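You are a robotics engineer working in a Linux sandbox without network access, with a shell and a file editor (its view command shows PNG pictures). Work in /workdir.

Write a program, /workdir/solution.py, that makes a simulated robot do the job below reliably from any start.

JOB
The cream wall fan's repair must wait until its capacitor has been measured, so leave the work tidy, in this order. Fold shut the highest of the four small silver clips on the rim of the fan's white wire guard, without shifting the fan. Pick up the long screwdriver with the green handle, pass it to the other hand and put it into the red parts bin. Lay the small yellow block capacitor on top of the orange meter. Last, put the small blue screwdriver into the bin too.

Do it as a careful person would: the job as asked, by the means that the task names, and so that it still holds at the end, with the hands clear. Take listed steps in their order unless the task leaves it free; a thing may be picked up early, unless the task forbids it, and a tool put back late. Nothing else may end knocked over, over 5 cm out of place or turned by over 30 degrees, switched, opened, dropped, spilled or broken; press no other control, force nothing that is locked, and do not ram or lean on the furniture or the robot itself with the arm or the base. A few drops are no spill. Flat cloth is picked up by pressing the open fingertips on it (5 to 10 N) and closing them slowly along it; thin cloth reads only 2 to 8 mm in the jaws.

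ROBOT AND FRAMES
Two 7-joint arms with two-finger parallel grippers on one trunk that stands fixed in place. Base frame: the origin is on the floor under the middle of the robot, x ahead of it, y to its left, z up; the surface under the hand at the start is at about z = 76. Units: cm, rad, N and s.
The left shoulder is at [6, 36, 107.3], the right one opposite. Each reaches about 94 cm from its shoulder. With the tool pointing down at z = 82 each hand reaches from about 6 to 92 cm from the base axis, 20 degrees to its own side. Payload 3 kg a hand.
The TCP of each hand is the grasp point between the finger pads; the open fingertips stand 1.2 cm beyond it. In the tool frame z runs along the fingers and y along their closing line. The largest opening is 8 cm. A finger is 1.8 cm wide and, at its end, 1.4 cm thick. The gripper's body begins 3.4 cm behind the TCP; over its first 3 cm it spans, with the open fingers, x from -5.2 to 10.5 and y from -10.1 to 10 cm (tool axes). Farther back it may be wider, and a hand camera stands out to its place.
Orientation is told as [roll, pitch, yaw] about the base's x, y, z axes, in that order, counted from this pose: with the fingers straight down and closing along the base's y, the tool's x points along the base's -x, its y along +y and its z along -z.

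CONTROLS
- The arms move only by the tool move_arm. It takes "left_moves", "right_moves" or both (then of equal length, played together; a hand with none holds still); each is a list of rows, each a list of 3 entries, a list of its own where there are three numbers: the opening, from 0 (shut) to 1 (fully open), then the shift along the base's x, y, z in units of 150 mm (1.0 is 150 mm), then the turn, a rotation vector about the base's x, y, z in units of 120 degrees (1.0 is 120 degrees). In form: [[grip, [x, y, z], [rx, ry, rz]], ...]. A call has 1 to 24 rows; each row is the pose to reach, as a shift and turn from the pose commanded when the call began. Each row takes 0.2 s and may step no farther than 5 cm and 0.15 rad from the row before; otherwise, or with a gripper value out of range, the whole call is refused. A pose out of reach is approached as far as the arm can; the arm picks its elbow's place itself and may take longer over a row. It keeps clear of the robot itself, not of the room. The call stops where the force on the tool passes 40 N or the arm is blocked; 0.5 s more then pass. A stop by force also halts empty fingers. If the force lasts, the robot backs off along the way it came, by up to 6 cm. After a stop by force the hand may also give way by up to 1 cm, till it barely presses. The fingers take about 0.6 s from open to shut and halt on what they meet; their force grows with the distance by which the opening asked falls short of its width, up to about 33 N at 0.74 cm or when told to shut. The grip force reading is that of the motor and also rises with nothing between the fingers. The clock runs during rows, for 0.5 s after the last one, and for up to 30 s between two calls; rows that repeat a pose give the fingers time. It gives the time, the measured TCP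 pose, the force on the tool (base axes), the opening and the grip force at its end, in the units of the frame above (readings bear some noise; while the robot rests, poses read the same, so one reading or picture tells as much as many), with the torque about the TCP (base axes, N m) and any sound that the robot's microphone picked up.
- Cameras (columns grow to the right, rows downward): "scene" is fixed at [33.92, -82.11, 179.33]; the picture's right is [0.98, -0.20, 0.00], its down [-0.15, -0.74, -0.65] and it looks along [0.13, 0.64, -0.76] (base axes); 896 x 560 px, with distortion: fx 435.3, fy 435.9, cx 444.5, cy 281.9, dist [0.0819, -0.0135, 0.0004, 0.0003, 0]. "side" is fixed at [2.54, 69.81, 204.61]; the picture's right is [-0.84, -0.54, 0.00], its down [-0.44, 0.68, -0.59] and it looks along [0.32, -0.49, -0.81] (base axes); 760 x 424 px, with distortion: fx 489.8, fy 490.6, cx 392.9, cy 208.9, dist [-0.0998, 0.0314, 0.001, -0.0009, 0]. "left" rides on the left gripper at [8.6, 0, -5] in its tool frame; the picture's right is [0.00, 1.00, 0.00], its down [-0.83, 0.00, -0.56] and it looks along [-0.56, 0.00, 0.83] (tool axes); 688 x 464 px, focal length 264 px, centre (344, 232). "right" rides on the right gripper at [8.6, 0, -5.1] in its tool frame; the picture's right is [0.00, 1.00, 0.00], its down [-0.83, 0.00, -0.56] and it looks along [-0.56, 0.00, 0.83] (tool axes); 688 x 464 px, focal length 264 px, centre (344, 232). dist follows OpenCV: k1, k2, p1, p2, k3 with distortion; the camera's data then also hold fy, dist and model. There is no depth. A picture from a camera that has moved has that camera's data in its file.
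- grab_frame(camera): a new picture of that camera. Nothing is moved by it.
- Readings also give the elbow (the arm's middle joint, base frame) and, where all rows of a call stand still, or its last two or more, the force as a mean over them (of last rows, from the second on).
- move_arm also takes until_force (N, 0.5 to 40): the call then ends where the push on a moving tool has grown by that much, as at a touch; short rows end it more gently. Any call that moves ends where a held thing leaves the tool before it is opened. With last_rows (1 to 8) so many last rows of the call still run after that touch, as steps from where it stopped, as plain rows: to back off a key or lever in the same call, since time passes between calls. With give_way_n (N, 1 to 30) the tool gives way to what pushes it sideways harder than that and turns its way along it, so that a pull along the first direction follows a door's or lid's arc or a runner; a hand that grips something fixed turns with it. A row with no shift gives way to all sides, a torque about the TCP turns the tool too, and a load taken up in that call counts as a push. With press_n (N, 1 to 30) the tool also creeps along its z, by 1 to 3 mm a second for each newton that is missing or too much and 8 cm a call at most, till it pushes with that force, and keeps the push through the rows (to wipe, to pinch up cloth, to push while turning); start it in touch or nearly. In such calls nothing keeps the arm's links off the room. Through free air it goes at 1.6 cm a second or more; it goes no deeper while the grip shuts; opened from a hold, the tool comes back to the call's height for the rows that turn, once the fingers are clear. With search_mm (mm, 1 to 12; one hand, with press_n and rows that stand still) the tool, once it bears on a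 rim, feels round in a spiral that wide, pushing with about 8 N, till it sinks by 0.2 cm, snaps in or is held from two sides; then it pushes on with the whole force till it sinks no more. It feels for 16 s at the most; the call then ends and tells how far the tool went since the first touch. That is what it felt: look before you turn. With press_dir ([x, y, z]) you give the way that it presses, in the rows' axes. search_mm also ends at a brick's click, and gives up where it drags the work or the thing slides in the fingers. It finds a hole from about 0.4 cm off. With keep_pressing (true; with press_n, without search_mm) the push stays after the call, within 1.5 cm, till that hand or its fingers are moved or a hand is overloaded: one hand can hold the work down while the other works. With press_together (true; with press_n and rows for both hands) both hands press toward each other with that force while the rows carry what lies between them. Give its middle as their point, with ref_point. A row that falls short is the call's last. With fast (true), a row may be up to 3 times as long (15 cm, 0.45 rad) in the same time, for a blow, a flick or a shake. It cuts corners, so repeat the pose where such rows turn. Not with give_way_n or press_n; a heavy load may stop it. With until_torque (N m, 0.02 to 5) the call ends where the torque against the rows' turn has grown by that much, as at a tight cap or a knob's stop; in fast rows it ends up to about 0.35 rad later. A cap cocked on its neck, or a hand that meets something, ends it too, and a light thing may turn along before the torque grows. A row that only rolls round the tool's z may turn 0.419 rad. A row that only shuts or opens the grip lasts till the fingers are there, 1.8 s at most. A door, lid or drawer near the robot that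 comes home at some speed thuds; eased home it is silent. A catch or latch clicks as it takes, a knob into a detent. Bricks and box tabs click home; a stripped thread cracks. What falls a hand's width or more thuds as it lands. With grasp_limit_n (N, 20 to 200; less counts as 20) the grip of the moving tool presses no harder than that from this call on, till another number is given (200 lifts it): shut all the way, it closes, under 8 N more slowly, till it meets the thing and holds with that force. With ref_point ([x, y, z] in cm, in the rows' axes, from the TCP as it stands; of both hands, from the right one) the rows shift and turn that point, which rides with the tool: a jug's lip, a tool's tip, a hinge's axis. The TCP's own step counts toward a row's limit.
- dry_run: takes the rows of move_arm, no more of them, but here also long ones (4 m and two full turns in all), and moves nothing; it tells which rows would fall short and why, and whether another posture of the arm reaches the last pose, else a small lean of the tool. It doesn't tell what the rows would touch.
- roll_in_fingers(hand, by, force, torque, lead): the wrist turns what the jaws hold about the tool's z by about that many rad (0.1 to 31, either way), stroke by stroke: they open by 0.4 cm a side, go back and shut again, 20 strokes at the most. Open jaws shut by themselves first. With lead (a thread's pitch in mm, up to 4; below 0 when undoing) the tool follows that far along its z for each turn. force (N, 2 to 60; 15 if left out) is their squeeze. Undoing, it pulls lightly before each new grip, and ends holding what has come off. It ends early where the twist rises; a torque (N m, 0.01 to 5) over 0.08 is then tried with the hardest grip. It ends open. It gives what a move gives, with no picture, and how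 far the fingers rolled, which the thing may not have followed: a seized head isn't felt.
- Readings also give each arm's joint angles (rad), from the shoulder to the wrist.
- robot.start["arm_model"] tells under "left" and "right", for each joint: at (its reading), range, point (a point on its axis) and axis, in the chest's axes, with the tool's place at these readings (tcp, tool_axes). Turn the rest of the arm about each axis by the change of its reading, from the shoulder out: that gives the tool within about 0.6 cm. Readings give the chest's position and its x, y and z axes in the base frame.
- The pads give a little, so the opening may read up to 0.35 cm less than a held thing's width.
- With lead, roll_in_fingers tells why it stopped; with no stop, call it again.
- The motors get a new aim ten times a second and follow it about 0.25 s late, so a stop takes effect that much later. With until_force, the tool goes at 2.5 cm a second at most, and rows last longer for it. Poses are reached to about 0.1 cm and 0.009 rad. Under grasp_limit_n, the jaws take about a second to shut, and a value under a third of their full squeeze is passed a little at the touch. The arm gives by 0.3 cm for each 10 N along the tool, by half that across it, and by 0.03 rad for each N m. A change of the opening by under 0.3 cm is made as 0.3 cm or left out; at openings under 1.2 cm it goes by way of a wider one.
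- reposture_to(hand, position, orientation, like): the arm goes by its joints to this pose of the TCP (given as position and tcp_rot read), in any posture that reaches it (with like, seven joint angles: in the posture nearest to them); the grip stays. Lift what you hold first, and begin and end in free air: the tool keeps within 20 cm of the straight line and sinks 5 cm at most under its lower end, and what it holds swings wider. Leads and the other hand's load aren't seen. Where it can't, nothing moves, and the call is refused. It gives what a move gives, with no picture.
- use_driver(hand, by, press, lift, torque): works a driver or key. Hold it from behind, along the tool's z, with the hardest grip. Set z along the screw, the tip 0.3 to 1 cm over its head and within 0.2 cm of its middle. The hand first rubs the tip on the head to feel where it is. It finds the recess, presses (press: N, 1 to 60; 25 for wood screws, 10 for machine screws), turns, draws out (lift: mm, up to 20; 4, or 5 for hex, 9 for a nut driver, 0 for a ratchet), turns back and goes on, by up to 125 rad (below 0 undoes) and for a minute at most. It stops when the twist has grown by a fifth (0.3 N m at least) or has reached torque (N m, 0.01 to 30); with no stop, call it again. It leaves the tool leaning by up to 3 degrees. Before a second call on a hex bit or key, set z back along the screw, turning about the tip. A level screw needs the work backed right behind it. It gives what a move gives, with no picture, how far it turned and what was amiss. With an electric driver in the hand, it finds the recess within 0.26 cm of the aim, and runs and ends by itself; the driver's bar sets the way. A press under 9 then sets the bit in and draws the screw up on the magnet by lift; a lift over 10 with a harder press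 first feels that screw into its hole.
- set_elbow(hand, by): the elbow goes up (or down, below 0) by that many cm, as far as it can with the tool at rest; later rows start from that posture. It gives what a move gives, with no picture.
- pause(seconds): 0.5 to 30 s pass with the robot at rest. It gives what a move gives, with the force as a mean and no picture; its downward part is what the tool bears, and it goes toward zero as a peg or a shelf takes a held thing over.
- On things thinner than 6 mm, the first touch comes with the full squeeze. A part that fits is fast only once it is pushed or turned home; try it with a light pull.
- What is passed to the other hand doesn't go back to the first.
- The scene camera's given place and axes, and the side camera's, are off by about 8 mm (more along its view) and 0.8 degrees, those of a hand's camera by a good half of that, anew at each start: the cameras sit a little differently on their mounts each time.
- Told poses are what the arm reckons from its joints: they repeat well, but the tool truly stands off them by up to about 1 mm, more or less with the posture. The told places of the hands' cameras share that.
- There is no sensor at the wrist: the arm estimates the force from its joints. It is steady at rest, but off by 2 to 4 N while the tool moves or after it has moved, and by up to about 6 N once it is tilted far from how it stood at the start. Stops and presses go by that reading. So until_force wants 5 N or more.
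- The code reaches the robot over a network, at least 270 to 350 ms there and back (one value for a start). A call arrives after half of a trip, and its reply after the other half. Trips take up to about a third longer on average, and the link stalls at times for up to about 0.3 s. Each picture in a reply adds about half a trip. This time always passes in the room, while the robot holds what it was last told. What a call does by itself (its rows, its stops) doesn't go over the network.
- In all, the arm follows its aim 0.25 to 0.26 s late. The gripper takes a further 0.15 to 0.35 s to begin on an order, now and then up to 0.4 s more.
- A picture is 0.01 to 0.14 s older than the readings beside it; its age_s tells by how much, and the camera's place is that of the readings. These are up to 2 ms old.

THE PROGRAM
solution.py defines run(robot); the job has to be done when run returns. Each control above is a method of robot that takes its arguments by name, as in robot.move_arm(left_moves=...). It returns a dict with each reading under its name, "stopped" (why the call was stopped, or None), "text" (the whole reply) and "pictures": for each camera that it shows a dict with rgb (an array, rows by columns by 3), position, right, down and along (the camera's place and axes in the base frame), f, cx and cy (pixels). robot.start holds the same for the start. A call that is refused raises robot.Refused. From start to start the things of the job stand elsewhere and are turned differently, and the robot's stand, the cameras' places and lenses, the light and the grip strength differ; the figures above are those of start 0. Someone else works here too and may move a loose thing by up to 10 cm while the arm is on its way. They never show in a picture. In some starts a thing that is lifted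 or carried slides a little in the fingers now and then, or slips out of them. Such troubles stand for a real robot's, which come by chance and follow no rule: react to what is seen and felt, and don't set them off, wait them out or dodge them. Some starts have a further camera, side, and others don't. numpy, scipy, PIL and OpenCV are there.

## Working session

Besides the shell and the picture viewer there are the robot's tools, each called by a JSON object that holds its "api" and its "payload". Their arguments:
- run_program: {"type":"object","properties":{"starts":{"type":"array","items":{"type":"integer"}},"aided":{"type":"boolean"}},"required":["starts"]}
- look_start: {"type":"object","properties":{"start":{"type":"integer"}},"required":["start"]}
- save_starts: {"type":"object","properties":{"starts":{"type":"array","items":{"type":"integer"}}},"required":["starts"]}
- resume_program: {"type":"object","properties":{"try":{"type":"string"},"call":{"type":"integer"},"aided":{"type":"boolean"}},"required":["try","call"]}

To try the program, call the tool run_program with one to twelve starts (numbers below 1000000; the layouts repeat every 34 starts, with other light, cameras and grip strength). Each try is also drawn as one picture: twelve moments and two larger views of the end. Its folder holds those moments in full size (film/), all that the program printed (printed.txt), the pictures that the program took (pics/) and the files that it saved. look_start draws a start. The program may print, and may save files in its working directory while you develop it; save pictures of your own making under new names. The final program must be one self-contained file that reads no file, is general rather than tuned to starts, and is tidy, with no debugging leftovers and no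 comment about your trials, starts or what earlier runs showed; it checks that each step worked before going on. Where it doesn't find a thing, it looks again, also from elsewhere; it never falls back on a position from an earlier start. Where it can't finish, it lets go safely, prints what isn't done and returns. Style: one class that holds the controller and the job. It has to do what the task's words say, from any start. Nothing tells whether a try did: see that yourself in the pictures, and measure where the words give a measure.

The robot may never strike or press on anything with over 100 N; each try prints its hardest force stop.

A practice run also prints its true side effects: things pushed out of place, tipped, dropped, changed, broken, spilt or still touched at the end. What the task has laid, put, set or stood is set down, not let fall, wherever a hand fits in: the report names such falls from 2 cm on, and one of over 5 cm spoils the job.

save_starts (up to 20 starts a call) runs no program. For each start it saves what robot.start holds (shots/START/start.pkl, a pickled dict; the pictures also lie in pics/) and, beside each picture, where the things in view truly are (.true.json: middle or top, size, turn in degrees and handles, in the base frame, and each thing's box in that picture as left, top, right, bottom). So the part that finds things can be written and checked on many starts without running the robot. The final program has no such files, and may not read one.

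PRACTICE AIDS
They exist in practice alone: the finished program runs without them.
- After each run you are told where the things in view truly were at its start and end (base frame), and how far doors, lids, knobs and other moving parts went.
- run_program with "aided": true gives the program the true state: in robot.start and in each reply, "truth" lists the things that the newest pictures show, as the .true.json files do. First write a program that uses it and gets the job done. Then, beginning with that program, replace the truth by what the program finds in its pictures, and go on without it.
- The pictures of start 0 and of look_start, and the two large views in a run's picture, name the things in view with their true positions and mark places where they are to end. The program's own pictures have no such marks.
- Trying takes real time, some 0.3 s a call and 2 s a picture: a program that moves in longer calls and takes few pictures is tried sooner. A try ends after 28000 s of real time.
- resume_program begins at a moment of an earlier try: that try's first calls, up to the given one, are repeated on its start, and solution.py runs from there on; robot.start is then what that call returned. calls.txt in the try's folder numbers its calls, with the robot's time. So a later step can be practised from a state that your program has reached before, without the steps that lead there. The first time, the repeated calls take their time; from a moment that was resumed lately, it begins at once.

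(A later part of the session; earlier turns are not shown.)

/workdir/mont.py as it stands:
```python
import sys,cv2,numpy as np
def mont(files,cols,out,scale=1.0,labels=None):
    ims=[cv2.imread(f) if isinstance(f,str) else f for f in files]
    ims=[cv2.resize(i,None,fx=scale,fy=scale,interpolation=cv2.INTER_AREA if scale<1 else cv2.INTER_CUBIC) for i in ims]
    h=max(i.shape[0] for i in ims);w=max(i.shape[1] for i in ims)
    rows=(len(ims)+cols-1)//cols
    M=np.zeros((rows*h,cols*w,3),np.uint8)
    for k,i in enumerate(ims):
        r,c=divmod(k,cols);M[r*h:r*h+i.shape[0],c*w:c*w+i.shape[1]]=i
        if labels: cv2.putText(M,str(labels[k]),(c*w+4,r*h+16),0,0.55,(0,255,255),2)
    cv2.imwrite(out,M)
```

```bash
cd /workdir; cat src/vis.py src/dev.py src/inj.py; cat vl.py vo.py
```

```text
    # ---- finding things in pictures

    def tinge(self, name, views):
        """Give each view weights from -1 to 1: how surely each pixel has a thing's colour."""
        for view in views:
            rgb = np.float32(view.rgb / np.median(self.tints[view.hand], axis=0)) + 6
            top = rgb.max(2)
            weights = np.clip(np.min(COLOURS[name](*(rgb / top[..., None]).transpose(2, 0, 1), top), 0), -1, 1)
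            glare = view.rgb.min(2) > 225
            view.weights = np.where(glare, np.maximum(weights, 0), weights) * view.clear

    def cover(self, views, hulls):
        """The sum of the weights that some bodies would cover."""
        total = 0.0
        for view in views:
            canvas = draw(view.clear.shape, self.project(view, hulls))
            u, v, width, height = cv2.boundingRect(canvas)
            total += np.sum(canvas[v:v + height, u:u + width] * view.weights[v:v + height, u:u + width]) / 255
        return total

    def likeness(self, view, hulls):
        """From 0 to 1: how well a view shows the colour on some bodies and not round them, if it shows them."""
        pixels = self.project(view, hulls)
        canvas = draw(view.clear.shape, pixels)
        whole = cv2.contourArea(cv2.convexHull(np.float32(pixels.reshape(-1, 2))))
        inside = (canvas > 127) & view.clear
        around = halo(canvas, 0.12 * np.sqrt(inside.sum())) & view.clear
        if inside.sum() < 30 or around.sum() < 30:
            return 0.0
        contrast = (view.weights[inside] > 0).mean() - (view.weights[around] > 0).mean()
        return max(0.0, contrast) * min(1.0, inside.sum() / min(0.5 * whole, 6000))

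    def shaft_shows(self, name, view, place):
        """From 0 to 1: how clearly a thin line runs where a screwdriver's shaft would be."""
        along = np.linspace(HANDLES[name][-1][0] + 0.8, SOLIDS[name][1] - 0.5, 12)
        lines = along[:, None] * X + np.arange(-0.9, 1, 0.15)[:, None, None] * Y + SOLIDS[name][5] / 2 * UP
        shades = self.sample(view, np.log(view.rgb[..., 2] + 15), placed(place, lines))
        left, right = shades[5:8] - shades[1:4], shades[5:8] - shades[9:12]
        ridge = np.minimum(np.abs(left), np.abs(right)) * (left * right > 0) * shades.all(0)
        return np.tanh(5 * ridge).mean(1).max()

    def guesses(self, name, views):
        """The places where a thing's outline, as seen from above, best fits its colour in the views."""
        hulls = coloured_hulls(name)
        size = np.abs(hulls[..., :2]).max()
        cell = np.clip(size / 25, 0.2, 0.8)
        grid = np.arange(10, 130, cell)[:, None] * X + np.arange(-90, 110, cell)[:, None, None] * Y
        level = (BENCH + np.median(hulls[..., 2])) * UP
        evidence = sum(self.sample(view, np.maximum(view.weights, 0), grid + level) for view in views)
        half, yaws, fits = int(1.5 * size / cell) + 2, range(0, 360, 12), []
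        for yaw in yaws:
            stamp = draw((2 * half + 1,) * 2, (hulls @ turn(UP, yaw).T)[..., :2] / cell + half)
            band = halo(stamp, 0.2 * np.sqrt(np.count_nonzero(stamp)))
            fits.append(cv2.filter2D(evidence, -1, stamp / stamp.sum() - band / band.sum()))
        best, turns, found = np.max(fits, 0), np.argmax(fits, 0), []
        least = max(0.15, 0.3 * best.max())
        while len(found) < 4 and best.max() > least:
            row, column = np.unravel_index(best.argmax(), best.shape)
            found.append(np.array([*grid[row, column, :2], BENCH, yaws[turns[row, column]]]))
            cv2.circle(best, (int(column), int(row)), int(size / cell), 0, -1)
        return found

    def fit(self, name, views, guess):
        """The place near a guess where a thing best covers its colour, and how well it shows there."""
        hulls = coloured_hulls(name)
        size = np.abs(hulls[..., :2]).max()

        def place_of(values):
            return np.insert(values, 2, guess[2])

        shows = np.array([self.likeness(view, placed(guess, hulls)) for view in views])
        best = [views[k] for k in np.argsort(-shows)[:5] if shows[k] >= 0.6 * shows.max()]
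        values = guess[[0, 1, 3]]
        for step in (0.3 + 0.08 * size, 0.4):
            values = descend(lambda v: -self.cover(best, placed(place_of(v), hulls)), values,
                             (step, step, np.degrees(step / size)))
        place = place_of(values)
        shows = [self.likeness(view, placed(place, hulls))
                 + (0.15 * self.shaft_shows(name, view, place) - 0.08 if name in HANDLES else 0) for view in best]
        return place, np.mean(shows) + 0.03 * (len(best) - 1)

    def locate(self, name, views):
        """Where some views show a thing, or None. Places far out in the pictures count for less."""
        self.tinge(name, views)
        last, middle = self.places.get(name), coloured_hulls(name).mean((0, 1)) * (1, 1, 0)

        def fits_round(guess):
            spot = placed(guess, middle)
            spot[2] = BENCH + (FLOORS[self.support(spot)] if name in GOALS else 0)
            yaws = guess[3] + np.array(LOOKALIKE_TURNS.get(name, [0]))
            return [self.fit(name, views, np.append(spot - turn(UP, yaw) @ middle, yaw)) for yaw in yaws]

        fits = [] if last is None else fits_round(last)
        if not any(score > 0.8 and self.apart(name, place, last) < 3 for place, score in fits):
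            fits += [fit for guess in self.guesses(name, views) for fit in fits_round(guess)]
        centre = np.mean([self.cast(view, view.centre, BENCH) for view in views], axis=0)
        doubt = 0.01 / np.sqrt(len(views))
        merits = [score * (score > 0.45) - doubt * np.linalg.norm(place[:3] - centre) for place, score in fits]
        return fits[np.argmax(merits)][0] if max(merits, default=0) > 0.25 else None

    def update(self, name, views):
        """Take a thing's place from some views. Tells whether they show it."""
        place = self.locate(name, views)
        if place is not None:
            self.places[name] = place
        return place is not None

    def middle(self, name):
        """The point under the middle of a thing's coloured parts."""
        return placed(self.places[name], coloured_hulls(name).mean((0, 1)) * (1, 1, 0))

    def support(self, point):
        """What a thing at a point would lie on."""
        for name in ("bin", "meter"):
            if name in self.places:
                local = (point - self.places[name][:3]) @ turn(UP, self.places[name][3])
                if (np.abs(local[:2]) < SOLIDS[name][1:4:2]).all():
                    return name
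        return "bench"

    @staticmethod
    def apart(name, place, other):
        """How far a thing's coloured parts move from one place to another."""
        hulls = coloured_hulls(name)
        return np.abs(placed(place, hulls) - placed(other, hulls))[..., :2].max()

    def fit_rim(self, views, place):
        """The fan's exact place, from both edges of its guard's rim, and how clearly these show."""
        spokes = np.array([turn(FAN_AXIS, angle) @ CLIP_RADIAL for angle in np.linspace(-100, 100, 120)])
        rim = RIM_CENTRE + RIM_RADIUS * spokes
        probes = []
        for view in views:
            rays = rim - (self.camera(view)[0] - place[:3]) @ turn(UP, place[3])
            rays /= np.linalg.norm(rays, axis=1, keepdims=True)
            across = np.cross(rays, np.cross(FAN_AXIS, spokes))
            across /= np.linalg.norm(across, axis=1, keepdims=True)
            in_front = np.sum(rays * spokes, axis=1) < np.where(rays @ FAN_AXIS > -0.15, -0.3, 1)
            probes.append((view, np.log(view.rgb[..., 2] + 15) * view.clear, in_front,
                           np.vstack([rim + offset * across - CLIP_HINGE for offset in (-0.34, -0.1, 0.34, 0.1)])))

        def clarity(poses):
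            total = np.zeros(len(poses))
            turns = Rotation.from_rotvec(np.outer(poses[:, 3], UP), degrees=True).as_matrix()
            for view, shade, in_front, points in probes:
                shades = self.sample(view, shade, points @ turns.transpose(0, 2, 1) + poses[:, None, :3])
                shades = shades.reshape(len(poses), 2, 2, -1)
                steps = np.tanh(3 * (shades[:, :, 1] - shades[:, :, 0])) * (shades > 2.7).all(2) * in_front
                edges = steps.reshape(len(poses), 2, -1, 6).mean(3)
                total += (np.abs(edges.sum(1)) + edges.sum(1) / 2 + np.abs(edges).min(1)).mean(1) / len(views)
            return total

        shifts = [(x, y, 0, 0) for x, y in product(np.arange(-4.5, 4.6, 0.3), repeat=2)]
        grids = [np.append(placed(place, CLIP_HINGE), place[3] + spin) + shifts for spin in range(-8, 9, 2)]
        starts = [grid[clarity(grid).argmax()] for grid in grids]
        ends = np.array([descend(lambda pose: -clarity(pose[None])[0], start, (0.2, 0.2, 0, 1)) for start in starts])
        best = ends[clarity(ends).argmax()]
        return np.append(placed(best, -CLIP_HINGE), best[3]), clarity(best[None])[0]

    def check_load(self, hand, *other_cameras):
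        """See how a load lies in the fingers, where it can slide and swivel. Tells whether it lies as before."""
        load, (p, rot) = self.held[hand], self.pose(hand)
        views = [self.snap(camera) for camera in (hand, *other_cameras)]
        views[0].clear[:] = True
        self.tinge(load.name, views)
        hulls = coloured_hulls(load.name) @ load.axes.T + load.origin
        area = 1 + sum(np.count_nonzero(draw(view.clear.shape, self.project(view, hulls @ rot.T + p)))
                       for view in views)

        def cost(change):
            swivel, slide = turn(Y, change[1]), change * (1, 0, 1)
            unlikely = 0.01 * np.linalg.norm(change * (1, 0.1, 1)) + 0.02 * (slide @ swivel @ load.axes[:, 2]) ** 2
            return unlikely - self.cover(views, (hulls @ swivel.T + slide) @ rot.T + p) / area

        change = min((descend(cost, angle * Y, (0.5, 6, 0.5)) for angle in range(-60, 61, 20)), key=cost)
        load.axes = turn(Y, change[1]) @ load.axes
        load.origin = turn(Y, change[1]) @ load.origin + change * (1, 0, 1)
        return np.linalg.norm(change * (1, 0.1, 1)) < 0.6

import pickle, sys, traceback, time
NAMES={'green screwdriver':'green','odds bin':'bin','old capacitor':'capacitor','capacitor meter':'meter','small blue screwdriver':'blue','new black capacitor':'spare'}
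def _place(k,t):
    if k=='fan': return np.array([t['pivot'][0]+12.53,t['pivot'][1]-6.55,76,30.27])
    p=np.array([*t['centre'][:2],t['foot_top_z'][0],t['yaw']])
    if k in('capacitor','spare'): p[:3]=placed(p,[-0.33,0,0])
    return p
class Dev(Job):
    def __init__(s,robot):
        super().__init__(robot); s.n=0; s.tr={}; s.note(robot.start); s.log=open('log.txt','w',buffering=1)
        class Spy:
            Refused=robot.Refused
            def __getattr__(_,k): return getattr(robot,k)
            def grab_frame(_,camera): s.last_reply=robot.grab_frame(camera=camera); return s.last_reply
        s.robot=Spy()
    def say(s,*a): print(*a,file=s.log)
    def note(s,r):
        out={}
        for t in r.get('truth') or []:
            k='fan' if t['name']=='upper loop-side guard clip' else NAMES.get(t['name'],t['name'])
            out[k]=t
        s.tr.update(out); return out
    def where(s):
        f=sys._getframe(2); tags=[]
        while f and f.f_code.co_name!='run':
            if f.f_code.co_name not in('<listcomp>','attempt','follow','command','bring','<genexpr>'): tags.append(f.f_code.co_name)
            f=f.f_back
        return '.'.join(reversed(tags))
    def snap(s,hand):
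        v=super().snap(hand); now=s.note(s.last_reply); tag=s.where()
        p=dict(s.last_reply['pictures'][hand]); rgb=p.pop('rgb')
        held={h:dict(vars(l)) for h,l in s.held.items()}
        pickle.dump(dict(hand=hand,tag=tag,pic=p,png=cv2.imencode('.png',rgb[...,::-1])[1],truth=now,alltruth=dict(s.tr),held=held,
            poses={h:s.pose(h) for h in SIDE},widths={h:s.state[h+'_grip_width'] for h in SIDE},joints={h:s.joints(h) for h in SIDE},places=dict(s.places),mount=dict(s.mount),tints={h:list(t) for h,t in s.tints.items()}),open(f'v{s.n:03d}.pkl','wb'))
        s.say(f'  [pic {s.n} {hand} {tag}]'); s.n+=1
        return v
    def command(s,control,**a):
        h=a.get('hand') or ('left' if 'left_moves' in a else 'right')
        try: super().command(control,**a)
        except s.robot.Refused as e: s.say('REFUSED',control,h,str(e)[:200],a.get('position')); raise
        finally:
            st=s.state
            extra=[l[-60:] for l in st['text'].split('\n') if 'heard' in l or 'reach' in l]
            s.say(f"  {st['clock']:.0f} {s.where()} {h[0]} {np.round(st[h+'_position'],1).tolist()} F{np.round(st[h+'_wrist_force'],0).astype(int).tolist()} w{st[h+'_grip_width']} q{np.round(st[h+'_joint angles'],1).tolist()}",(st['stopped'] or '')[:70],*extra)
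    def err(s,name,p):
        if name not in s.tr or p is None: return ''
        t=_place(name,s.tr[name]); per=180 if name in('capacitor','spare') else 360
        e=np.array([*(p-t)[:3],(p[3]-t[3]+per/2)%per-per/2])
        return 'err '+str(e.round(2).tolist())+(' BIG' if np.abs(e*[1,1,0,0.12]).max()>0.6 else '')
    def locate(s,name,views):
        s.fits=[]; p=super().locate(name,views)
        s.say('LOC',name,None if p is None else p.round(1).tolist(),s.err(name,p),[(round(float(c),2),*q[[0,1,3]].round().astype(int).tolist()) for q,c in sorted(s.fits,key=lambda f:-f[1])[:3]]); return p
    def fit(s,name,views,guess):
        p,c=super().fit(name,views,guess); s.fits.append((p,c))
        if sys._getframe(1).f_code.co_name=='still_there': s.say('STILL',name,'score %.2f apart %.2f'%(c,s.apart(name,p,guess)),s.err(name,guess))
        return p,c
    def fit_rim(s,views,place):
        p,c=super().fit_rim(views,place); e=''
        if 'fan' in s.tr: e=((placed(p,CLIP_HINGE)-s.tr['fan']['pivot'])@turn(UP,30.27)@np.c_[FAN_AXIS,CLIP_RADIAL,np.cross(FAN_AXIS,CLIP_RADIAL)]).round(2)
        s.say('RIM',p.round(2),'clarity %.2f'%c,e); return p,c
    def calibrate(s,hand,*a):
        super().calibrate(hand,*a); s.say('CAL',hand,s.mount[hand][:3].round(2),np.degrees(s.mount[hand][3:]).round(2),np.median(s.tints[hand],0).round(2))
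    def check_load(s,hand,*o):
        l=s.held[hand]; o0,a0=l.origin.copy(),l.axes.copy(); r=super().check_load(hand,*o); M=l.axes@a0.T; p,R=s.pose(hand); e=''
        if l.name in s.tr: e=((np.array(s.tr[l.name]['centre'])-p)@R-l.origin-l.axes@[0,0,SOLIDS[l.name][5]/2]).round(1)
        s.say('LOAD',r,(l.origin-M@o0).round(1),round(np.degrees(np.arctan2(M[0,2],M[0,0]))),e); return r
    def attempt(s,title,action,*a,**k):
        s.say('STEP',title); return super().attempt(title,action,*a,**k)
def run(robot):
    import builtins
    j=Dev(robot)
    def pr(*a,**k):
        builtins.print(*a,**k)
        if 'file' not in k: builtins.print('PRINT',*a,file=j.log)
    globals()['print']=pr
    j.run()

class Inj(Dev):
    MODES='@MODES@'
    def __init__(s,robot):
        super().__init__(robot); s.rng=np.random.default_rng(int(abs(sum(robot.start['left_position'])*1000+sum(robot.start['right_position'])*77))); s.done=set()
    def once(s,m):
        if m in s.MODES and m not in s.done: s.done.add(m); print('inject',m); return True
    def drop(s,hand):
        s.robot.move_arm(**{hand+'_moves':[[0.6,[0,0,0],[0,0,0]]]*3}); s.grip(hand,0)
    def carry(s,hand,way):
        n=s.held[hand].name
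        m={'green':'A' if s.passed else 'B','capacitor':'D','blue':'F'}[n]
        if s.once(m):
            k=s.rng.integers(3,12) if m!='B' else s.rng.integers(8,16)
            super().carry(hand,way[:k+1]); s.drop(hand)
        return super().carry(hand,way)
    def plan_grasp(s,name,way,hand):
        g=super().plan_grasp(name,way,hand); s.say('PLAN',name,way,hand,g and round(g.cost,1)); return g
    def put(s,hand):
        n=s.held[hand].name
        if s.once({'green':'G','capacitor':'H','blue':'I'}[n]):
            a=s.rng.uniform(0,6.28); s.places[GOALS[n]]=s.places[GOALS[n]]+np.array([np.cos(a),np.sin(a),0,0])*s.rng.uniform(3,9)+[0,0,0,s.rng.uniform(-20,20)]
        return super().put(hand)
def run(robot):
    import builtins
    j=Inj(robot)
    def pr(*a,**k):
        builtins.print(*a,**k)
        if 'file' not in k: builtins.print('PRINT',*a,file=j.log)
    globals()['print']=pr
    j.run()
import pickle,cv2,glob,numpy as np
from mont import mont
def vload(run,k):
    d=pickle.load(open(f'/workdir/runs/{run}/v{k:03d}.pkl','rb')); d['bgr']=cv2.imdecode(d['png'],1); d['pic']['rgb']=d['bgr'][...,::-1].copy(); return d
def count(run): return len(glob.glob(f'/workdir/runs/{run}/v*.pkl'))
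def show(run,ks,cols=4,scale=0.6,out='v/a.png'):
    D=[vload(run,k) for k in ks]; mont([d['bgr'] for d in D],cols,out,scale,[f"{k} {d['hand'][0]} {d['tag'][-28:]}" for k,d in zip(ks,D)])
if __name__=='__main__':
    import sys
    run=sys.argv[1]; ks=eval(sys.argv[2]); show(run,list(ks),int(sys.argv[3]) if len(sys.argv)>3 else 4,float(sys.argv[4]) if len(sys.argv)>4 else 0.6)
# offline vision harness
from vl import *
from offl import build
import types,time,os,sys
from scipy.spatial.transform import Rotation as Rot
PARTS=['head','geom','motion','cam']+(['vis'] if os.path.exists('/workdir/src/vis.py') else [])+['steps']
ns=build(PARTS); globals().update({k:v for k,v in ns.items() if not k.startswith('__') and k!='run'})
RUNS=['010_start%d'%s for s in (0,2,4,6,7,15,19,29)]+['008_start1']
def mkjob(run=None):
    r=types.SimpleNamespace(start=pickle.load(open('/workdir/shots/0/start.pkl','rb')))
    j=ns['Job'](r); j.state=dict(j.state)
    if run and os.path.exists(f'/workdir/runs/{run}/cal.pkl'): j.mount,t=pickle.load(open(f'/workdir/runs/{run}/cal.pkl','rb')); j.tints={h:[t[h]]*50 for h in t}
    elif run:
        d=vload(run,count(run)-1)
        if 'tint' in d: j.mount=d['mount']; j.tints={h:[t]*50 for h,t in d['tint'].items()}
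        if 'tints' in d: j.mount,j.tints=d['mount'],d['tints']
    return j
def view(j,run,k):
    d=vload(run,k)
    for h in('left','right'):
        p,R=d['poses'][h]; j.state[h+'_position']=p; j.state[h+'_tcp_rot']=Rot.from_matrix(R@TOOL_DOWN).as_euler('xyz'); j.state[h+'_grip_width']=d['widths'][h]; j.state[h+'_joint angles']=d['joints'][h][0]
    j.held={h:types.SimpleNamespace(**l) for h,l in d['held'].items()}
    j.robot.grab_frame=lambda camera:{'pictures':{camera:d['pic']}}
    v=j.snap(d['hand']); v.d=d; return v
def tplace(k,t):
    if k=='fan': return np.array([t['pivot'][0]+12.53,t['pivot'][1]-6.55,76,30.27])
    return np.array([*t['centre'][:2],t['foot_top_z'][0],t['yaw']])
def over(v,canvas):
    im=v.d['bgr'].copy()
    for s,c in((1,(0,255,0)),(-1,(255,0,255))):
        cs,_=cv2.findContours(np.uint8(s*canvas>0.5),cv2.RETR_LIST,cv2.CHAIN_APPROX_NONE); cv2.drawContours(im,cs,-1,c,1)
    return im
```

```bash
cd /workdir; grep -n -A45 "STEP lay the cap" runs/027_start28/log.txt | cut -c1-200 | head -80
```

```text
178:STEP lay the capacitor on the meter
179-  373 find.look_at.travel.swing l [50.0, 6.4, 104.4] F[-1, -1, 1] w7.95 q[0.8, 0.0, -0.1, 2.1, -0.4, 1.1, -1.2] 
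180-  [pic 39 left find.look_at]
181-LOC capacitor [53.1, 11.7, 76.0, 110.5] err [0.09, -0.19, 0.0, -0.52] [(0.78, 53, 12, 110), (0.77, 53, 12, 111), (0.77, 53, 12, 111)]
182-PLAN capacitor capacitor left 0.6
183-PLAN capacitor capacitor right None
184-  389 pick.take.travel.swing l [53.0, 11.9, 91.9] F[-1, 0, 0] w7.95 q[0.5, 0.1, 0.0, 2.4, 0.4, 0.5, -1.1] 
185-  [pic 40 left pick.take]
186-LOC capacitor [53.5, 10.6, 76.0, 115.5] err [0.51, -1.33, 0.0, 4.49] BIG [(0.69, 95, -36, 19), (0.63, 95, -36, -166), (0.62, 53, 11, 115)]
187-PRINT Trying to lay the capacitor on the meter: the capacitor is not where it was seen.
188-  401 find.look_at.travel.swing l [50.3, 5.1, 104.3] F[0, 0, -1] w7.95 q[0.6, 0.0, 0.1, 2.1, -0.4, 1.1, -1.2] 
189-  [pic 41 left find.look_at]
190-LOC capacitor [53.1, 11.6, 76.0, 110.8] err [0.08, -0.29, 0.0, -0.19] [(0.84, 53, 12, 111)]
191-PLAN capacitor capacitor left 0.6
192-PLAN capacitor capacitor right None
193-  411 pick.take.travel.swing l [53.0, 11.8, 91.9] F[-1, 0, 1] w7.95 q[0.4, 0.1, 0.0, 2.4, 0.4, 0.4, -1.1] 
194-  [pic 42 left pick.take]
195-LOC capacitor [53.5, 10.6, 76.0, 115.4] err [0.51, -1.28, 0.0, 4.35] BIG [(0.74, 95, -36, -167), (0.73, 95, -36, 196), (0.73, 95, -36, 191)]
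196-  420 pick.take.grip l [52.9, 11.7, 91.9] F[-1, 0, 1] w4.45 q[0.4, 0.1, 0.0, 2.4, 0.4, 0.4, -1.1] 
197-  425 pick.take.glide l [53.5, 10.7, 81.9] F[0, 2, 0] w4.45 q[0.4, 0.4, 0.1, 2.4, 0.6, 0.2, -1.2] 
198-  427 pick.take.glide l [53.4, 10.8, 78.0] F[0, 1, 0] w4.45 q[0.4, 0.5, 0.2, 2.3, 0.6, 0.1, -1.2] 
199-  [pic 43 left pick.take.still_there]
200-STILL capacitor score 0.66 apart 49.48 err [0.51, -1.28, 0.0, 5.35] BIG
201-  430 pick.take.glide l [53.4, 10.8, 91.9] F[-2, 1, -1] w4.45 q[0.4, 0.1, 0.0, 2.4, 0.4, 0.4, -1.0] 
202-PRINT Trying to lay the capacitor on the meter: the capacitor is not between the fingers.
203-  433 find.look_at.travel.swing l [50.3, 5.1, 104.3] F[0, 0, 0] w4.45 q[0.6, 0.0, 0.1, 2.1, -0.4, 1.1, -1.2] 
204-  435 find.look_at.grip l [50.3, 5.1, 104.3] F[0, 0, 0] w7.95 q[0.6, 0.0, 0.1, 2.1, -0.4, 1.1, -1.2] 
205-  [pic 44 left find.look_at]
206-LOC capacitor [53.1, 11.7, 76.0, 115.0] err [0.1, -0.16, 0.0, 5.05] BIG [(0.87, 53, 12, 115)]
207-PLAN capacitor capacitor left 0.6
208-PLAN capacitor capacitor right None
209-  443 pick.take.travel.swing l [53.0, 11.9, 91.9] F[-1, 0, 0] w7.95 q[0.4, 0.1, 0.0, 2.4, 0.4, 0.4, -1.0] 
210-  [pic 45 left pick.take]
211-LOC capacitor [53.5, 10.7, 76.0, 113.2] err [0.51, -1.2, 0.0, 3.25] BIG [(0.68, 53, 11, 113), (0.68, 54, 11, 114), (0.58, 93, -36, 202)]
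212-  452 pick.take.grip l [53.0, 11.9, 91.9] F[-1, 0, 0] w4.45 q[0.4, 0.1, 0.0, 2.4, 0.4, 0.4, -1.0] 
213-  457 pick.take.glide l [53.4, 10.8, 82.0] F[0, 1, 0] w4.45 q[0.4, 0.4, 0.1, 2.4, 0.6, 0.2, -1.2] 
214-  459 pick.take.glide l [53.4, 10.8, 77.9] F[0, 1, 1] w4.45 q[0.3, 0.5, 0.2, 2.3, 0.6, 0.1, -1.3] 
215-  [pic 46 left pick.take.still_there]
216-STILL capacitor score 0.67 apart 49.01 err [0.51, -1.2, 0.0, 3.25] BIG
217-  462 pick.take.glide l [53.4, 10.8, 92.0] F[0, 1, 0] w4.45 q[0.4, 0.1, 0.1, 2.4, 0.4, 0.4, -1.0] 
218-PRINT Trying to lay the capacitor on the meter: the capacitor is not between the fingers.
219-  465 find.look_at.travel.swing l [50.3, 5.2, 104.3] F[-2, -1, -1] w4.45 q[0.6, 0.0, 0.1, 2.1, -0.4, 1.1, -1.2] 
220-  467 find.look_at.grip l [50.3, 5.2, 104.3] F[-1, -1, -1] w7.95 q[0.6, 0.0, 0.1, 2.1, -0.4, 1.1, -1.2] 
221-  [pic 47 left find.look_at]
222-LOC capacitor [53.1, 11.7, 76.0, 113.3] err [0.1, -0.25, 0.0, 3.34] [(0.86, 53, 12, 113)]
223-PLAN capacitor capacitor left 0.6
```

```bash
cd /workdir; python3 vl.py 027_start28 "[39,40,43,44]" 2 1.0
```

```text
(no output)
```

View /workdir/v/a.png

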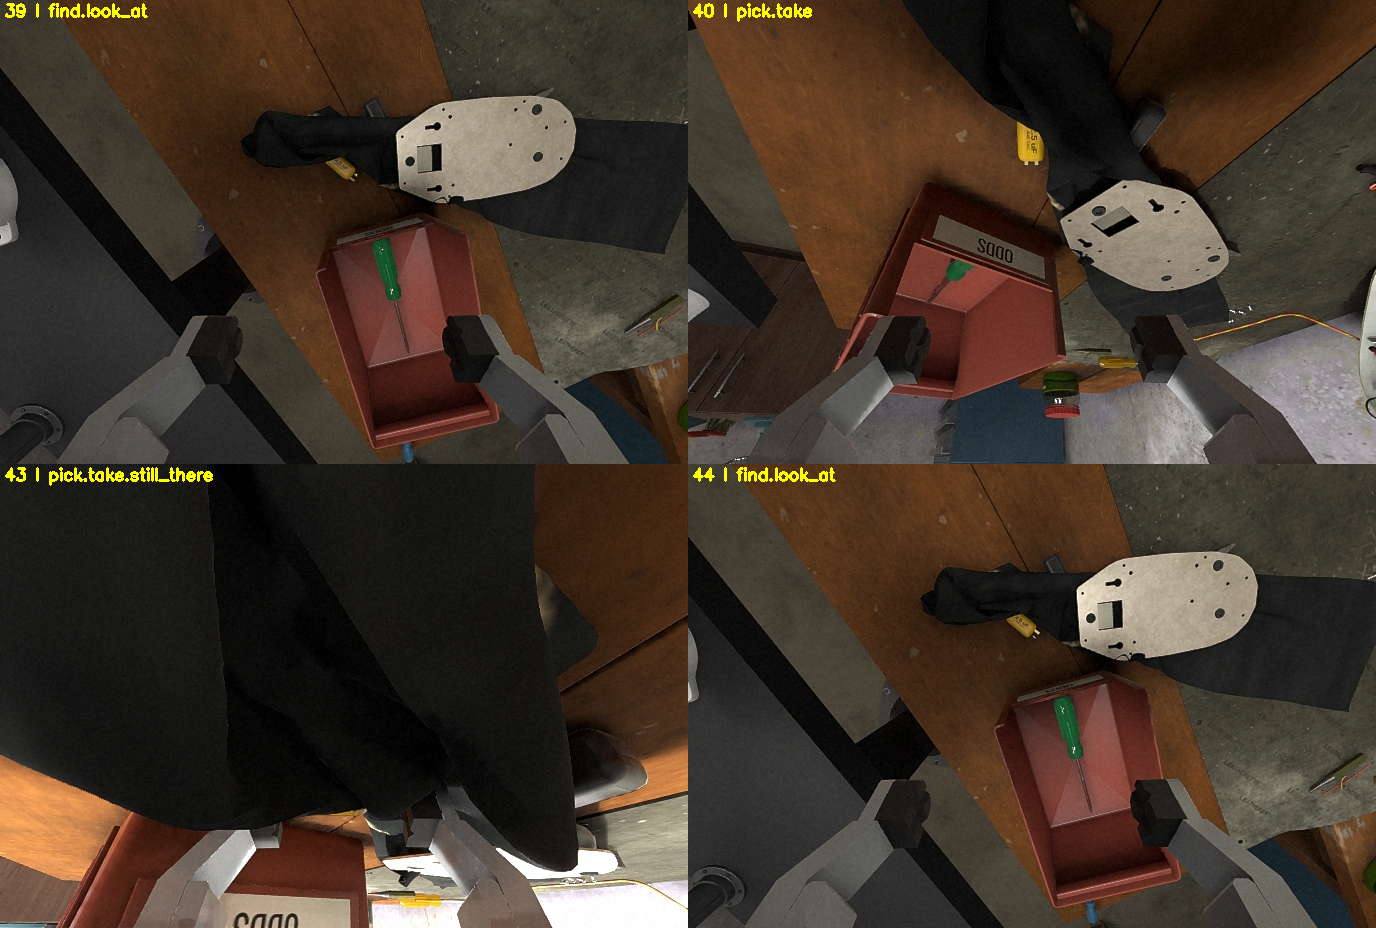

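```bash
cd /workdir; sed -n 85,178p runs/027_start28/log.txt | cut -c1-170
```

```text
PRINT Trying to pass the green screwdriver over and put it in the bin: the green left the right hand.
  193 find.look_at.travel.swing r [74.4, -9.5, 104.3] F[1, -1, -1] w0.0 q[0.5, 0.6, -0.0, 1.3, -0.3, 1.2, -1.5] 
  195 find.look_at.grip r [74.4, -9.5, 104.3] F[0, -1, -1] w7.95 q[0.5, 0.6, -0.0, 1.3, -0.3, 1.2, -1.5] 
  [pic 24 right find.look_at]
LOC green [73.4, -12.8, 76.0, 153.8] err [0.04, -0.14, -0.2, -0.24] [(0.91, 73, -13, 154), (0.7, 82, -17, 334)]
PLAN green green right 0.7
  201 pick.take.travel.swing r [78.5, -15.2, 91.8] F[0, 0, -1] w7.95 q[0.3, 1.0, -0.0, 1.0, 0.1, 1.4, 0.7] 
  [pic 25 right pick.take]
LOC green [73.4, -12.8, 76.0, 154.1] err [0.04, -0.1, -0.2, 0.09] [(0.92, 73, -13, 154), (0.74, 82, -17, 333)]
  204 pick.take.grip r [78.4, -15.2, 91.8] F[0, 0, -2] w5.45 q[0.3, 1.0, -0.0, 1.0, 0.1, 1.4, 0.7] 
  208 pick.take.glide r [78.4, -15.3, 81.7] F[-1, -1, -1] w5.45 q[0.2, 1.1, 0.0, 1.0, 0.1, 1.2, 0.7] 
  211 pick.take.glide r [78.5, -15.2, 77.8] F[0, 0, -1] w5.45 q[0.2, 1.2, 0.0, 1.0, 0.1, 1.2, 0.7] 
  [pic 26 right pick.take.still_there]
STILL green score 0.82 apart 0.10 err [0.04, -0.1, -0.2, 0.09]
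  214 pick.take.grip r [78.6, -15.2, 78.1] F[-1, -2, 3] w2.5 q[0.2, 1.2, 0.0, 1.0, 0.1, 1.2, 0.7] 
  216 pick.take.shift.glide r [78.5, -15.2, 83.7] F[0, 0, -3] w2.48 q[0.2, 1.0, 0.0, 1.0, 0.1, 1.2, 0.7] 
  [pic 27 right hand_over.check_load.check_load]
LOAD False [0.1 0.  0.4] 5 [-0.3  0.1  0.9]
  222 hand_over.travel.glide r [78.5, -15.2, 87.1] F[-2, 1, -4] w2.48 q[0.2, 1.0, 0.0, 1.0, 0.1, 1.3, 0.7] 
  228 hand_over.travel.carry.carry r [69.9, 1.0, 89.0] F[1, -3, -4] w2.45 q[0.1, 0.9, 0.5, 1.3, -0.1, 1.0, -1.2] 
  233 hand_over.travel.carry.carry r [62.0, 15.7, 91.0] F[0, -2, -4] w2.48 q[0.1, 1.0, 0.9, 1.3, -0.5, 1.0, -3.0] 
  236 hand_over.travel.swing l [70.9, 33.3, 93.0] F[-2, 3, -1] w0.0 q[-0.3, 0.7, 0.1, 1.7, 1.2, 1.4, -0.6] 
  238 hand_over.grip l [70.9, 33.3, 93.0] F[-2, 3, -1] w5.0 q[-0.3, 0.7, 0.1, 1.7, 1.2, 1.4, -0.6] 
  [pic 28 right hand_over.check_load.check_load]
  [pic 29 left hand_over.check_load.check_load]
LOAD True [-0.1  0.   0.4] -3 [-0.2  0.   0.3]
  245 hand_over.glide l [71.3, 24.9, 89.4] F[-2, 4, -1] w5.0 q[-0.2, 0.7, 0.1, 1.7, 1.3, 1.3, -0.6] 
  247 hand_over.grip l [71.2, 24.8, 89.4] F[-2, 4, -1] w0.45 q[-0.2, 0.7, 0.1, 1.7, 1.3, 1.3, -0.6] 
  249 hand_over.release.grip r [62.0, 15.7, 91.1] F[0, 0, -2] w4.08 q[0.1, 1.0, 0.9, 1.3, -0.5, 1.0, -3.0] 
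  250 hand_over.release.shift.glide r [62.4, 14.9, 93.6] F[0, 1, -2] w4.08 q[0.1, 1.0, 0.9, 1.3, -0.4, 1.0, -3.0] 
  252 hand_over.release.shift.glide r [63.4, 12.9, 99.5] F[0, 0, -2] w4.08 q[0.0, 0.9, 1.0, 1.3, -0.4, 1.1, -3.0] 
  256 put.put.park.go_to.travel.swing r [30.1, -78.0, 124.0] F[0, 0, -2] w4.08 q[-1.1, -0.2, 0.0, 1.9, 0.0, 1.5, -1.1] 
  259 put.put.travel.glide l [71.3, 24.8, 105.0] F[-1, 2, -2] w0.45 q[-0.2, 0.5, 0.1, 1.8, 1.3, 1.4, -0.4] 
PRINT inject A
  260 put.put.travel.carry.carry l [69.8, 22.3, 104.9] F[0, 2, -1] w0.45 q[-0.2, 0.4, 0.1, 1.8, 1.2, 1.4, -0.4] 
  264 put.put.travel.carry.drop.grip l [69.8, 22.3, 105.0] F[0, 2, 0] w0.0 q[-0.2, 0.4, 0.1, 1.8, 1.2, 1.4, -0.4] 
PRINT Trying to pass the green screwdriver over and put it in the bin: the green left the left hand.
  268 find.look_at.travel.swing l [67.4, 14.5, 104.4] F[-1, 1, -1] w0.0 q[0.3, 0.6, -0.0, 1.3, 0.1, 1.6, 0.3] 
  270 find.look_at.grip l [67.4, 14.5, 104.4] F[-1, 1, -1] w8.0 q[0.3, 0.6, -0.0, 1.3, 0.1, 1.6, 0.3] 
  [pic 30 left find.look_at]
LOC green [67.4, 21.6, 76.0, 380.7] err [0.16, -0.12, 0.0, -1.31] [(1.04, 67, 22, 381), (1.04, 67, 22, 21), (0.82, 58, 18, 201)]
PLAN green shaft left None
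PLAN green makeshift left 0.5
  278 pick.take.travel.swing l [65.3, 20.7, 91.8] F[0, 0, 1] w8.0 q[0.2, 0.5, 0.0, 1.7, 0.2, 1.2, 0.5] 
  [pic 31 left pick.take]
LOC green [67.4, 21.7, 76.0, 381.0] err [0.19, -0.05, 0.0, -1.0] [(1.05, 67, 22, 381), (0.81, 58, 18, 561)]
  280 pick.take.grip l [65.3, 20.7, 91.8] F[0, 0, 1] w5.0 q[0.2, 0.5, 0.0, 1.7, 0.2, 1.2, 0.5] 
  285 pick.take.glide l [65.3, 20.8, 81.8] F[-2, 0, 2] w5.0 q[0.2, 0.7, 0.0, 1.7, 0.2, 1.1, 0.4] 
  288 pick.take.glide l [65.3, 20.9, 77.8] F[-1, 0, 1] w5.0 q[0.2, 0.8, 0.0, 1.7, 0.2, 1.0, 0.4] 
  [pic 32 left pick.take.still_there]
STILL green score 0.95 apart 0.05 err [0.19, -0.05, 0.0, -1.0]
  295 pick.take.grip l [65.2, 20.9, 77.8] F[-1, 0, 0] w2.05 q[0.2, 0.8, 0.0, 1.7, 0.2, 1.0, 0.4] 
  297 pick.take.shift.glide l [65.2, 20.9, 83.8] F[-2, 0, -3] w2.05 q[0.2, 0.7, 0.0, 1.7, 0.2, 1.1, 0.5] 
  303 pick.set_aside.travel.carry.carry l [43.8, 22.0, 85.8] F[2, 0, -3] w2.05 q[0.2, 0.1, 0.1, 2.5, 0.1, 0.9, 0.2] 
  307 pick.set_aside.lower.glide l [43.8, 22.1, 78.6] F[0, 0, -1] w2.05 q[0.2, 0.3, 0.1, 2.5, 0.1, 0.7, 0.2] 
  309 pick.set_aside.lower.glide l [43.8, 22.0, 77.8] F[0, 1, 0] w2.05 q[0.2, 0.4, 0.1, 2.5, 0.1, 0.7, 0.2] stopped in row 9 (left hand): the force on the tool changed by
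  310 pick.set_aside.lower.shift.glide l [43.8, 22.0, 77.9] F[0, 1, -2] w2.02 q[0.2, 0.4, 0.1, 2.5, 0.1, 0.7, 0.2] 
  312 pick.set_aside.release.grip l [43.8, 22.0, 77.9] F[0, 1, -1] w3.62 q[0.2, 0.4, 0.1, 2.5, 0.1, 0.7, 0.2] 
  314 pick.set_aside.release.shift.glide l [43.7, 22.0, 82.1] F[-2, 1, -3] w3.62 q[0.2, 0.2, 0.1, 2.5, 0.1, 0.8, 0.2] 
  315 pick.set_aside.release.shift.glide l [43.8, 22.1, 91.9] F[0, -1, -2] w3.62 q[0.2, -0.0, 0.1, 2.5, 0.1, 1.0, 0.2] 
PRINT Trying to pass the green screwdriver over and put it in the bin: the green had to be moved into the open first.
  318 find.look_at.travel.swing l [47.2, 18.9, 104.3] F[-1, -1, -1] w3.62 q[0.3, -0.1, 0.1, 2.2, -0.0, 1.4, -0.1] 
  320 find.look_at.grip l [47.2, 18.9, 104.3] F[-1, -1, -1] w8.0 q[0.3, -0.1, 0.1, 2.2, -0.0, 1.4, -0.1] 
  [pic 33 left find.look_at]
LOC green [46.0, 22.1, 76.0, -1.5] err [0.19, -0.1, 0.0, -0.48] [(1.04, 46, 22, -1), (0.84, 36, 22, 179)]
PLAN green shaft left 0.0
  323 pick.take.travel.swing l [53.4, 21.9, 91.6] F[0, 0, 0] w8.0 q[0.2, 0.4, 0.1, 1.9, 0.1, 1.4, 0.2] 
  [pic 34 left pick.take]
LOC green [45.9, 22.1, 76.0, -1.2] err [0.15, -0.07, 0.0, -0.19] [(1.03, 46, 22, -1), (0.75, 36, 22, 179)]
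  326 pick.take.grip l [53.4, 21.9, 91.7] F[0, 0, 0] w4.0 q[0.2, 0.4, 0.1, 1.9, 0.1, 1.4, 0.2] 
  330 pick.take.glide l [53.3, 22.0, 81.7] F[0, 1, 1] w4.0 q[0.2, 0.6, 0.0, 2.0, 0.1, 1.2, 0.1] 
  333 pick.take.glide l [53.3, 22.0, 77.8] F[-1, 0, 1] w4.0 q[0.2, 0.6, 0.0, 1.9, 0.1, 1.1, 0.1] 
  [pic 35 left pick.take.still_there]
STILL green score 1.04 apart 0.05 err [0.15, -0.07, 0.0, -0.19]
  336 pick.take.grip l [53.3, 22.0, 77.8] F[0, 1, 1] w0.45 q[0.2, 0.6, 0.0, 1.9, 0.1, 1.1, 0.1] 
  338 pick.take.shift.glide l [53.3, 22.0, 83.7] F[-1, 1, -2] w0.45 q[0.2, 0.5, 0.0, 2.0, 0.1, 1.2, 0.2] 
  341 put.put.travel.glide l [53.3, 22.0, 105.1] F[-1, 1, -2] w0.45 q[0.2, 0.2, 0.0, 1.8, 0.1, 1.7, 0.2] 
  347 put.put.travel.carry.carry l [49.0, -14.1, 104.9] F[0, 1, 0] w0.45 q[0.5, 0.4, 0.4, 1.6, -0.2, 1.2, -0.9] 
  348 put.put.travel.glide l [49.1, -13.9, 102.0] F[0, 1, 0] w0.45 q[0.5, 0.4, 0.4, 1.7, -0.2, 1.1, -0.8] 
  [pic 36 left put.put.check_load.check_load]
LOAD True [-0.  0.  0.] -1 [ 0.1 -0.  -0. ]
  [pic 37 left put.put.still_there]
STILL bin score 0.80 apart 0.14 err [0.19, 0.01, 0.0, 0.13]
  356 put.put.glide l [49.1, -14.0, 90.2] F[-2, 2, 0] w0.45 q[0.5, 0.6, 0.4, 1.8, -0.3, 0.9, -0.8] 
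  359 put.put.glide l [49.0, -14.0, 85.8] F[-1, 1, 4] w0.45 q[0.6, 0.6, 0.3, 1.8, -0.3, 0.8, -0.8] 
  360 put.put.release.grip l [49.0, -14.0, 85.8] F[0, 1, 1] w2.05 q[0.6, 0.6, 0.3, 1.8, -0.3, 0.8, -0.8] 
  362 put.put.release.shift.glide l [49.0, -14.0, 91.2] F[-1, 0, -1] w2.05 q[0.6, 0.5, 0.3, 1.8, -0.2, 0.9, -0.8] 
  364 put.put.release.shift.glide l [49.0, -14.0, 104.0] F[-1, 1, 0] w2.05 q[0.5, 0.4, 0.4, 1.7, -0.2, 1.1, -0.9] 
  367 look_at.travel.swing l [44.8, -11.7, 110.3] F[0, -2, -1] w2.05 q[1.0, 0.2, 0.0, 1.8, -0.4, 1.2, -1.5] 
  369 look_at.grip l [44.9, -11.7, 110.2] F[0, -2, -1] w7.95 q[0.9, 0.2, 0.0, 1.8, -0.4, 1.2, -1.5] 
  [pic 38 left look_at]
LOC bin [50.2, -8.4, 76.0, 525.9] err [0.03, 0.05, 0.0, -0.14] [(0.92, 50, -8, 526), (0.88, 50, -10, 706), (0.88, 50, -10, 706)]
LOC green [50.4, -8.5, 76.7, -103.7] err [0.04, -0.17, 0.3, 0.28] [(0.9, 50, -8, -104), (0.76, 53, 1, 76)]
STEP lay the capacitor on the meter
```

```bash
cd /workdir; python3 vl.py 027_start28 "[24,25,26,27,28,29]" 3 0.7
```

```text
(no output)
```

View /workdir/v/a.png

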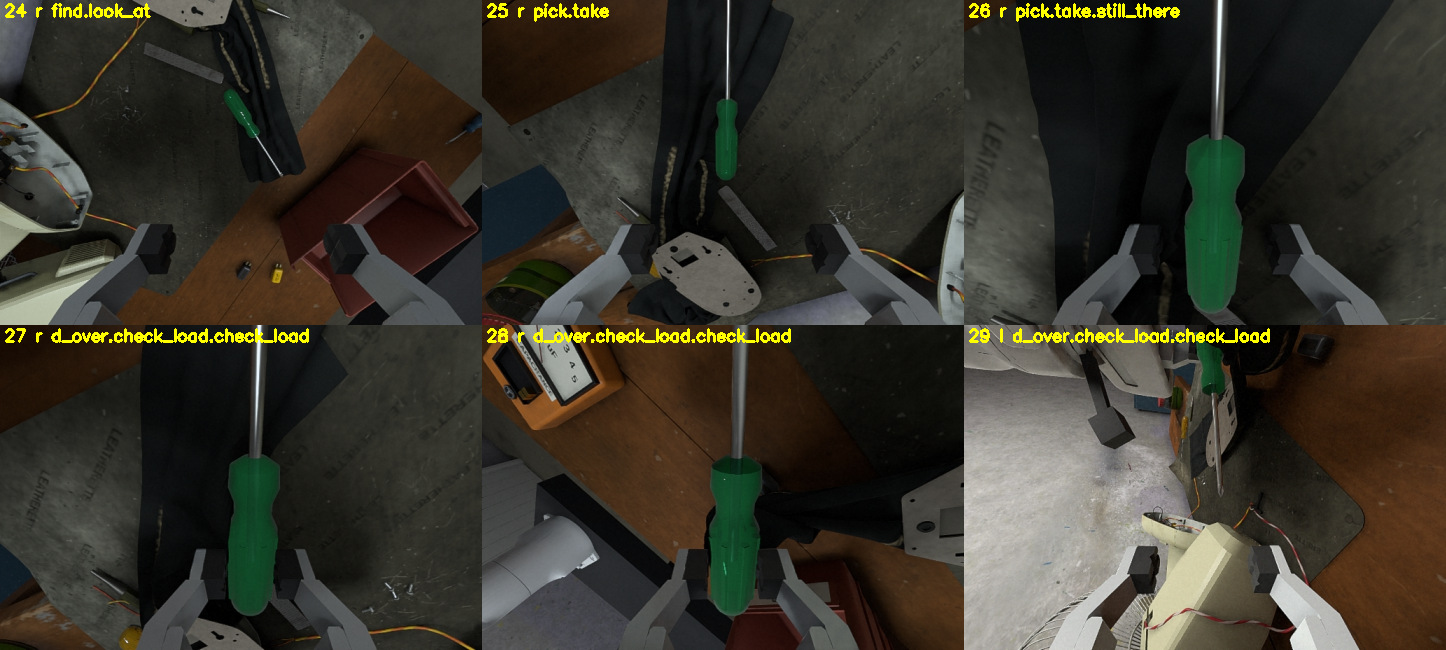

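```bash
cd /workdir; for r in runs/02[3-7]_start*; do echo "$(basename $r) $(grep -A1 -E 'take.grip' $r/log.txt | grep -B1 'take.shift' | grep -oE ' w[0-9.]+' | tr -d '\n')"; done; cat runs/027_start28/printed.txt | head; ls runs/027_start28 | head -30
```

```text
023_start18 
023_start22 
023_start33 
023_start6 
023_start7 
023_start8 
024_start18 
025_start10 
025_start11 
025_start13 
025_start17 
025_start20 
025_start21 
025_start23 
025_start9 
026_start24 
026_start25 
026_start26 
026_start27 
026_start28 
027_start0  w2.34 w2.34 w2.34 w2.34 w0.47 w0.47 w1.91 w1.91 w1.91 w1.91 w1.52 w1.52 w1.52 w1.52
027_start27  w2.37 w2.37 w2.39 w2.39 w0.47 w0.47 w1.92 w1.92 w1.74 w1.74 w1.53 w1.53 w1.56 w1.56
027_start28  w2.35 w2.35 w2.5 w2.48 w2.05 w2.05 w0.45 w0.45
027_start31  w2.37 w2.37 w2.37 w2.37 w0.44 w0.44 w1.92 w1.92 w1.92 w1.92 w1.55 w1.55
027_start32  w2.36 w2.36 w2.36 w2.36 w0.43 w0.43 w1.93 w1.91 w1.93 w1.93 w1.53 w1.53
inject B
Trying to pass the green screwdriver over and put it in the bin: the green left the right hand.
inject A
Trying to pass the green screwdriver over and put it in the bin: the green left the left hand.
Trying to pass the green screwdriver over and put it in the bin: the green had to be moved into the open first.
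Trying to lay the capacitor on the meter: the capacitor is not where it was seen.
Trying to lay the capacitor on the meter: the capacitor is not between the fingers.
Trying to lay the capacitor on the meter: the capacitor is not between the fingers.
Trying to lay the capacitor on the meter: the capacitor is not between the fingers.
Trying to lay the capacitor on the meter: the capacitor is not between the fingers.
calls.txt
film
film.png
log.txt
pics
printed.txt
solution.py
v000.pkl
v001.pkl
v002.pkl
v003.pkl
v004.pkl
v005.pkl
v006.pkl
v007.pkl
v008.pkl
v009.pkl
v010.pkl
v011.pkl
v012.pkl
v013.pkl
v014.pkl
v015.pkl
v016.pkl
v017.pkl
v018.pkl
v019.pkl
v020.pkl
v021.pkl
v022.pklgrep: runs/024_start18/log.txt: No such file or directory
```

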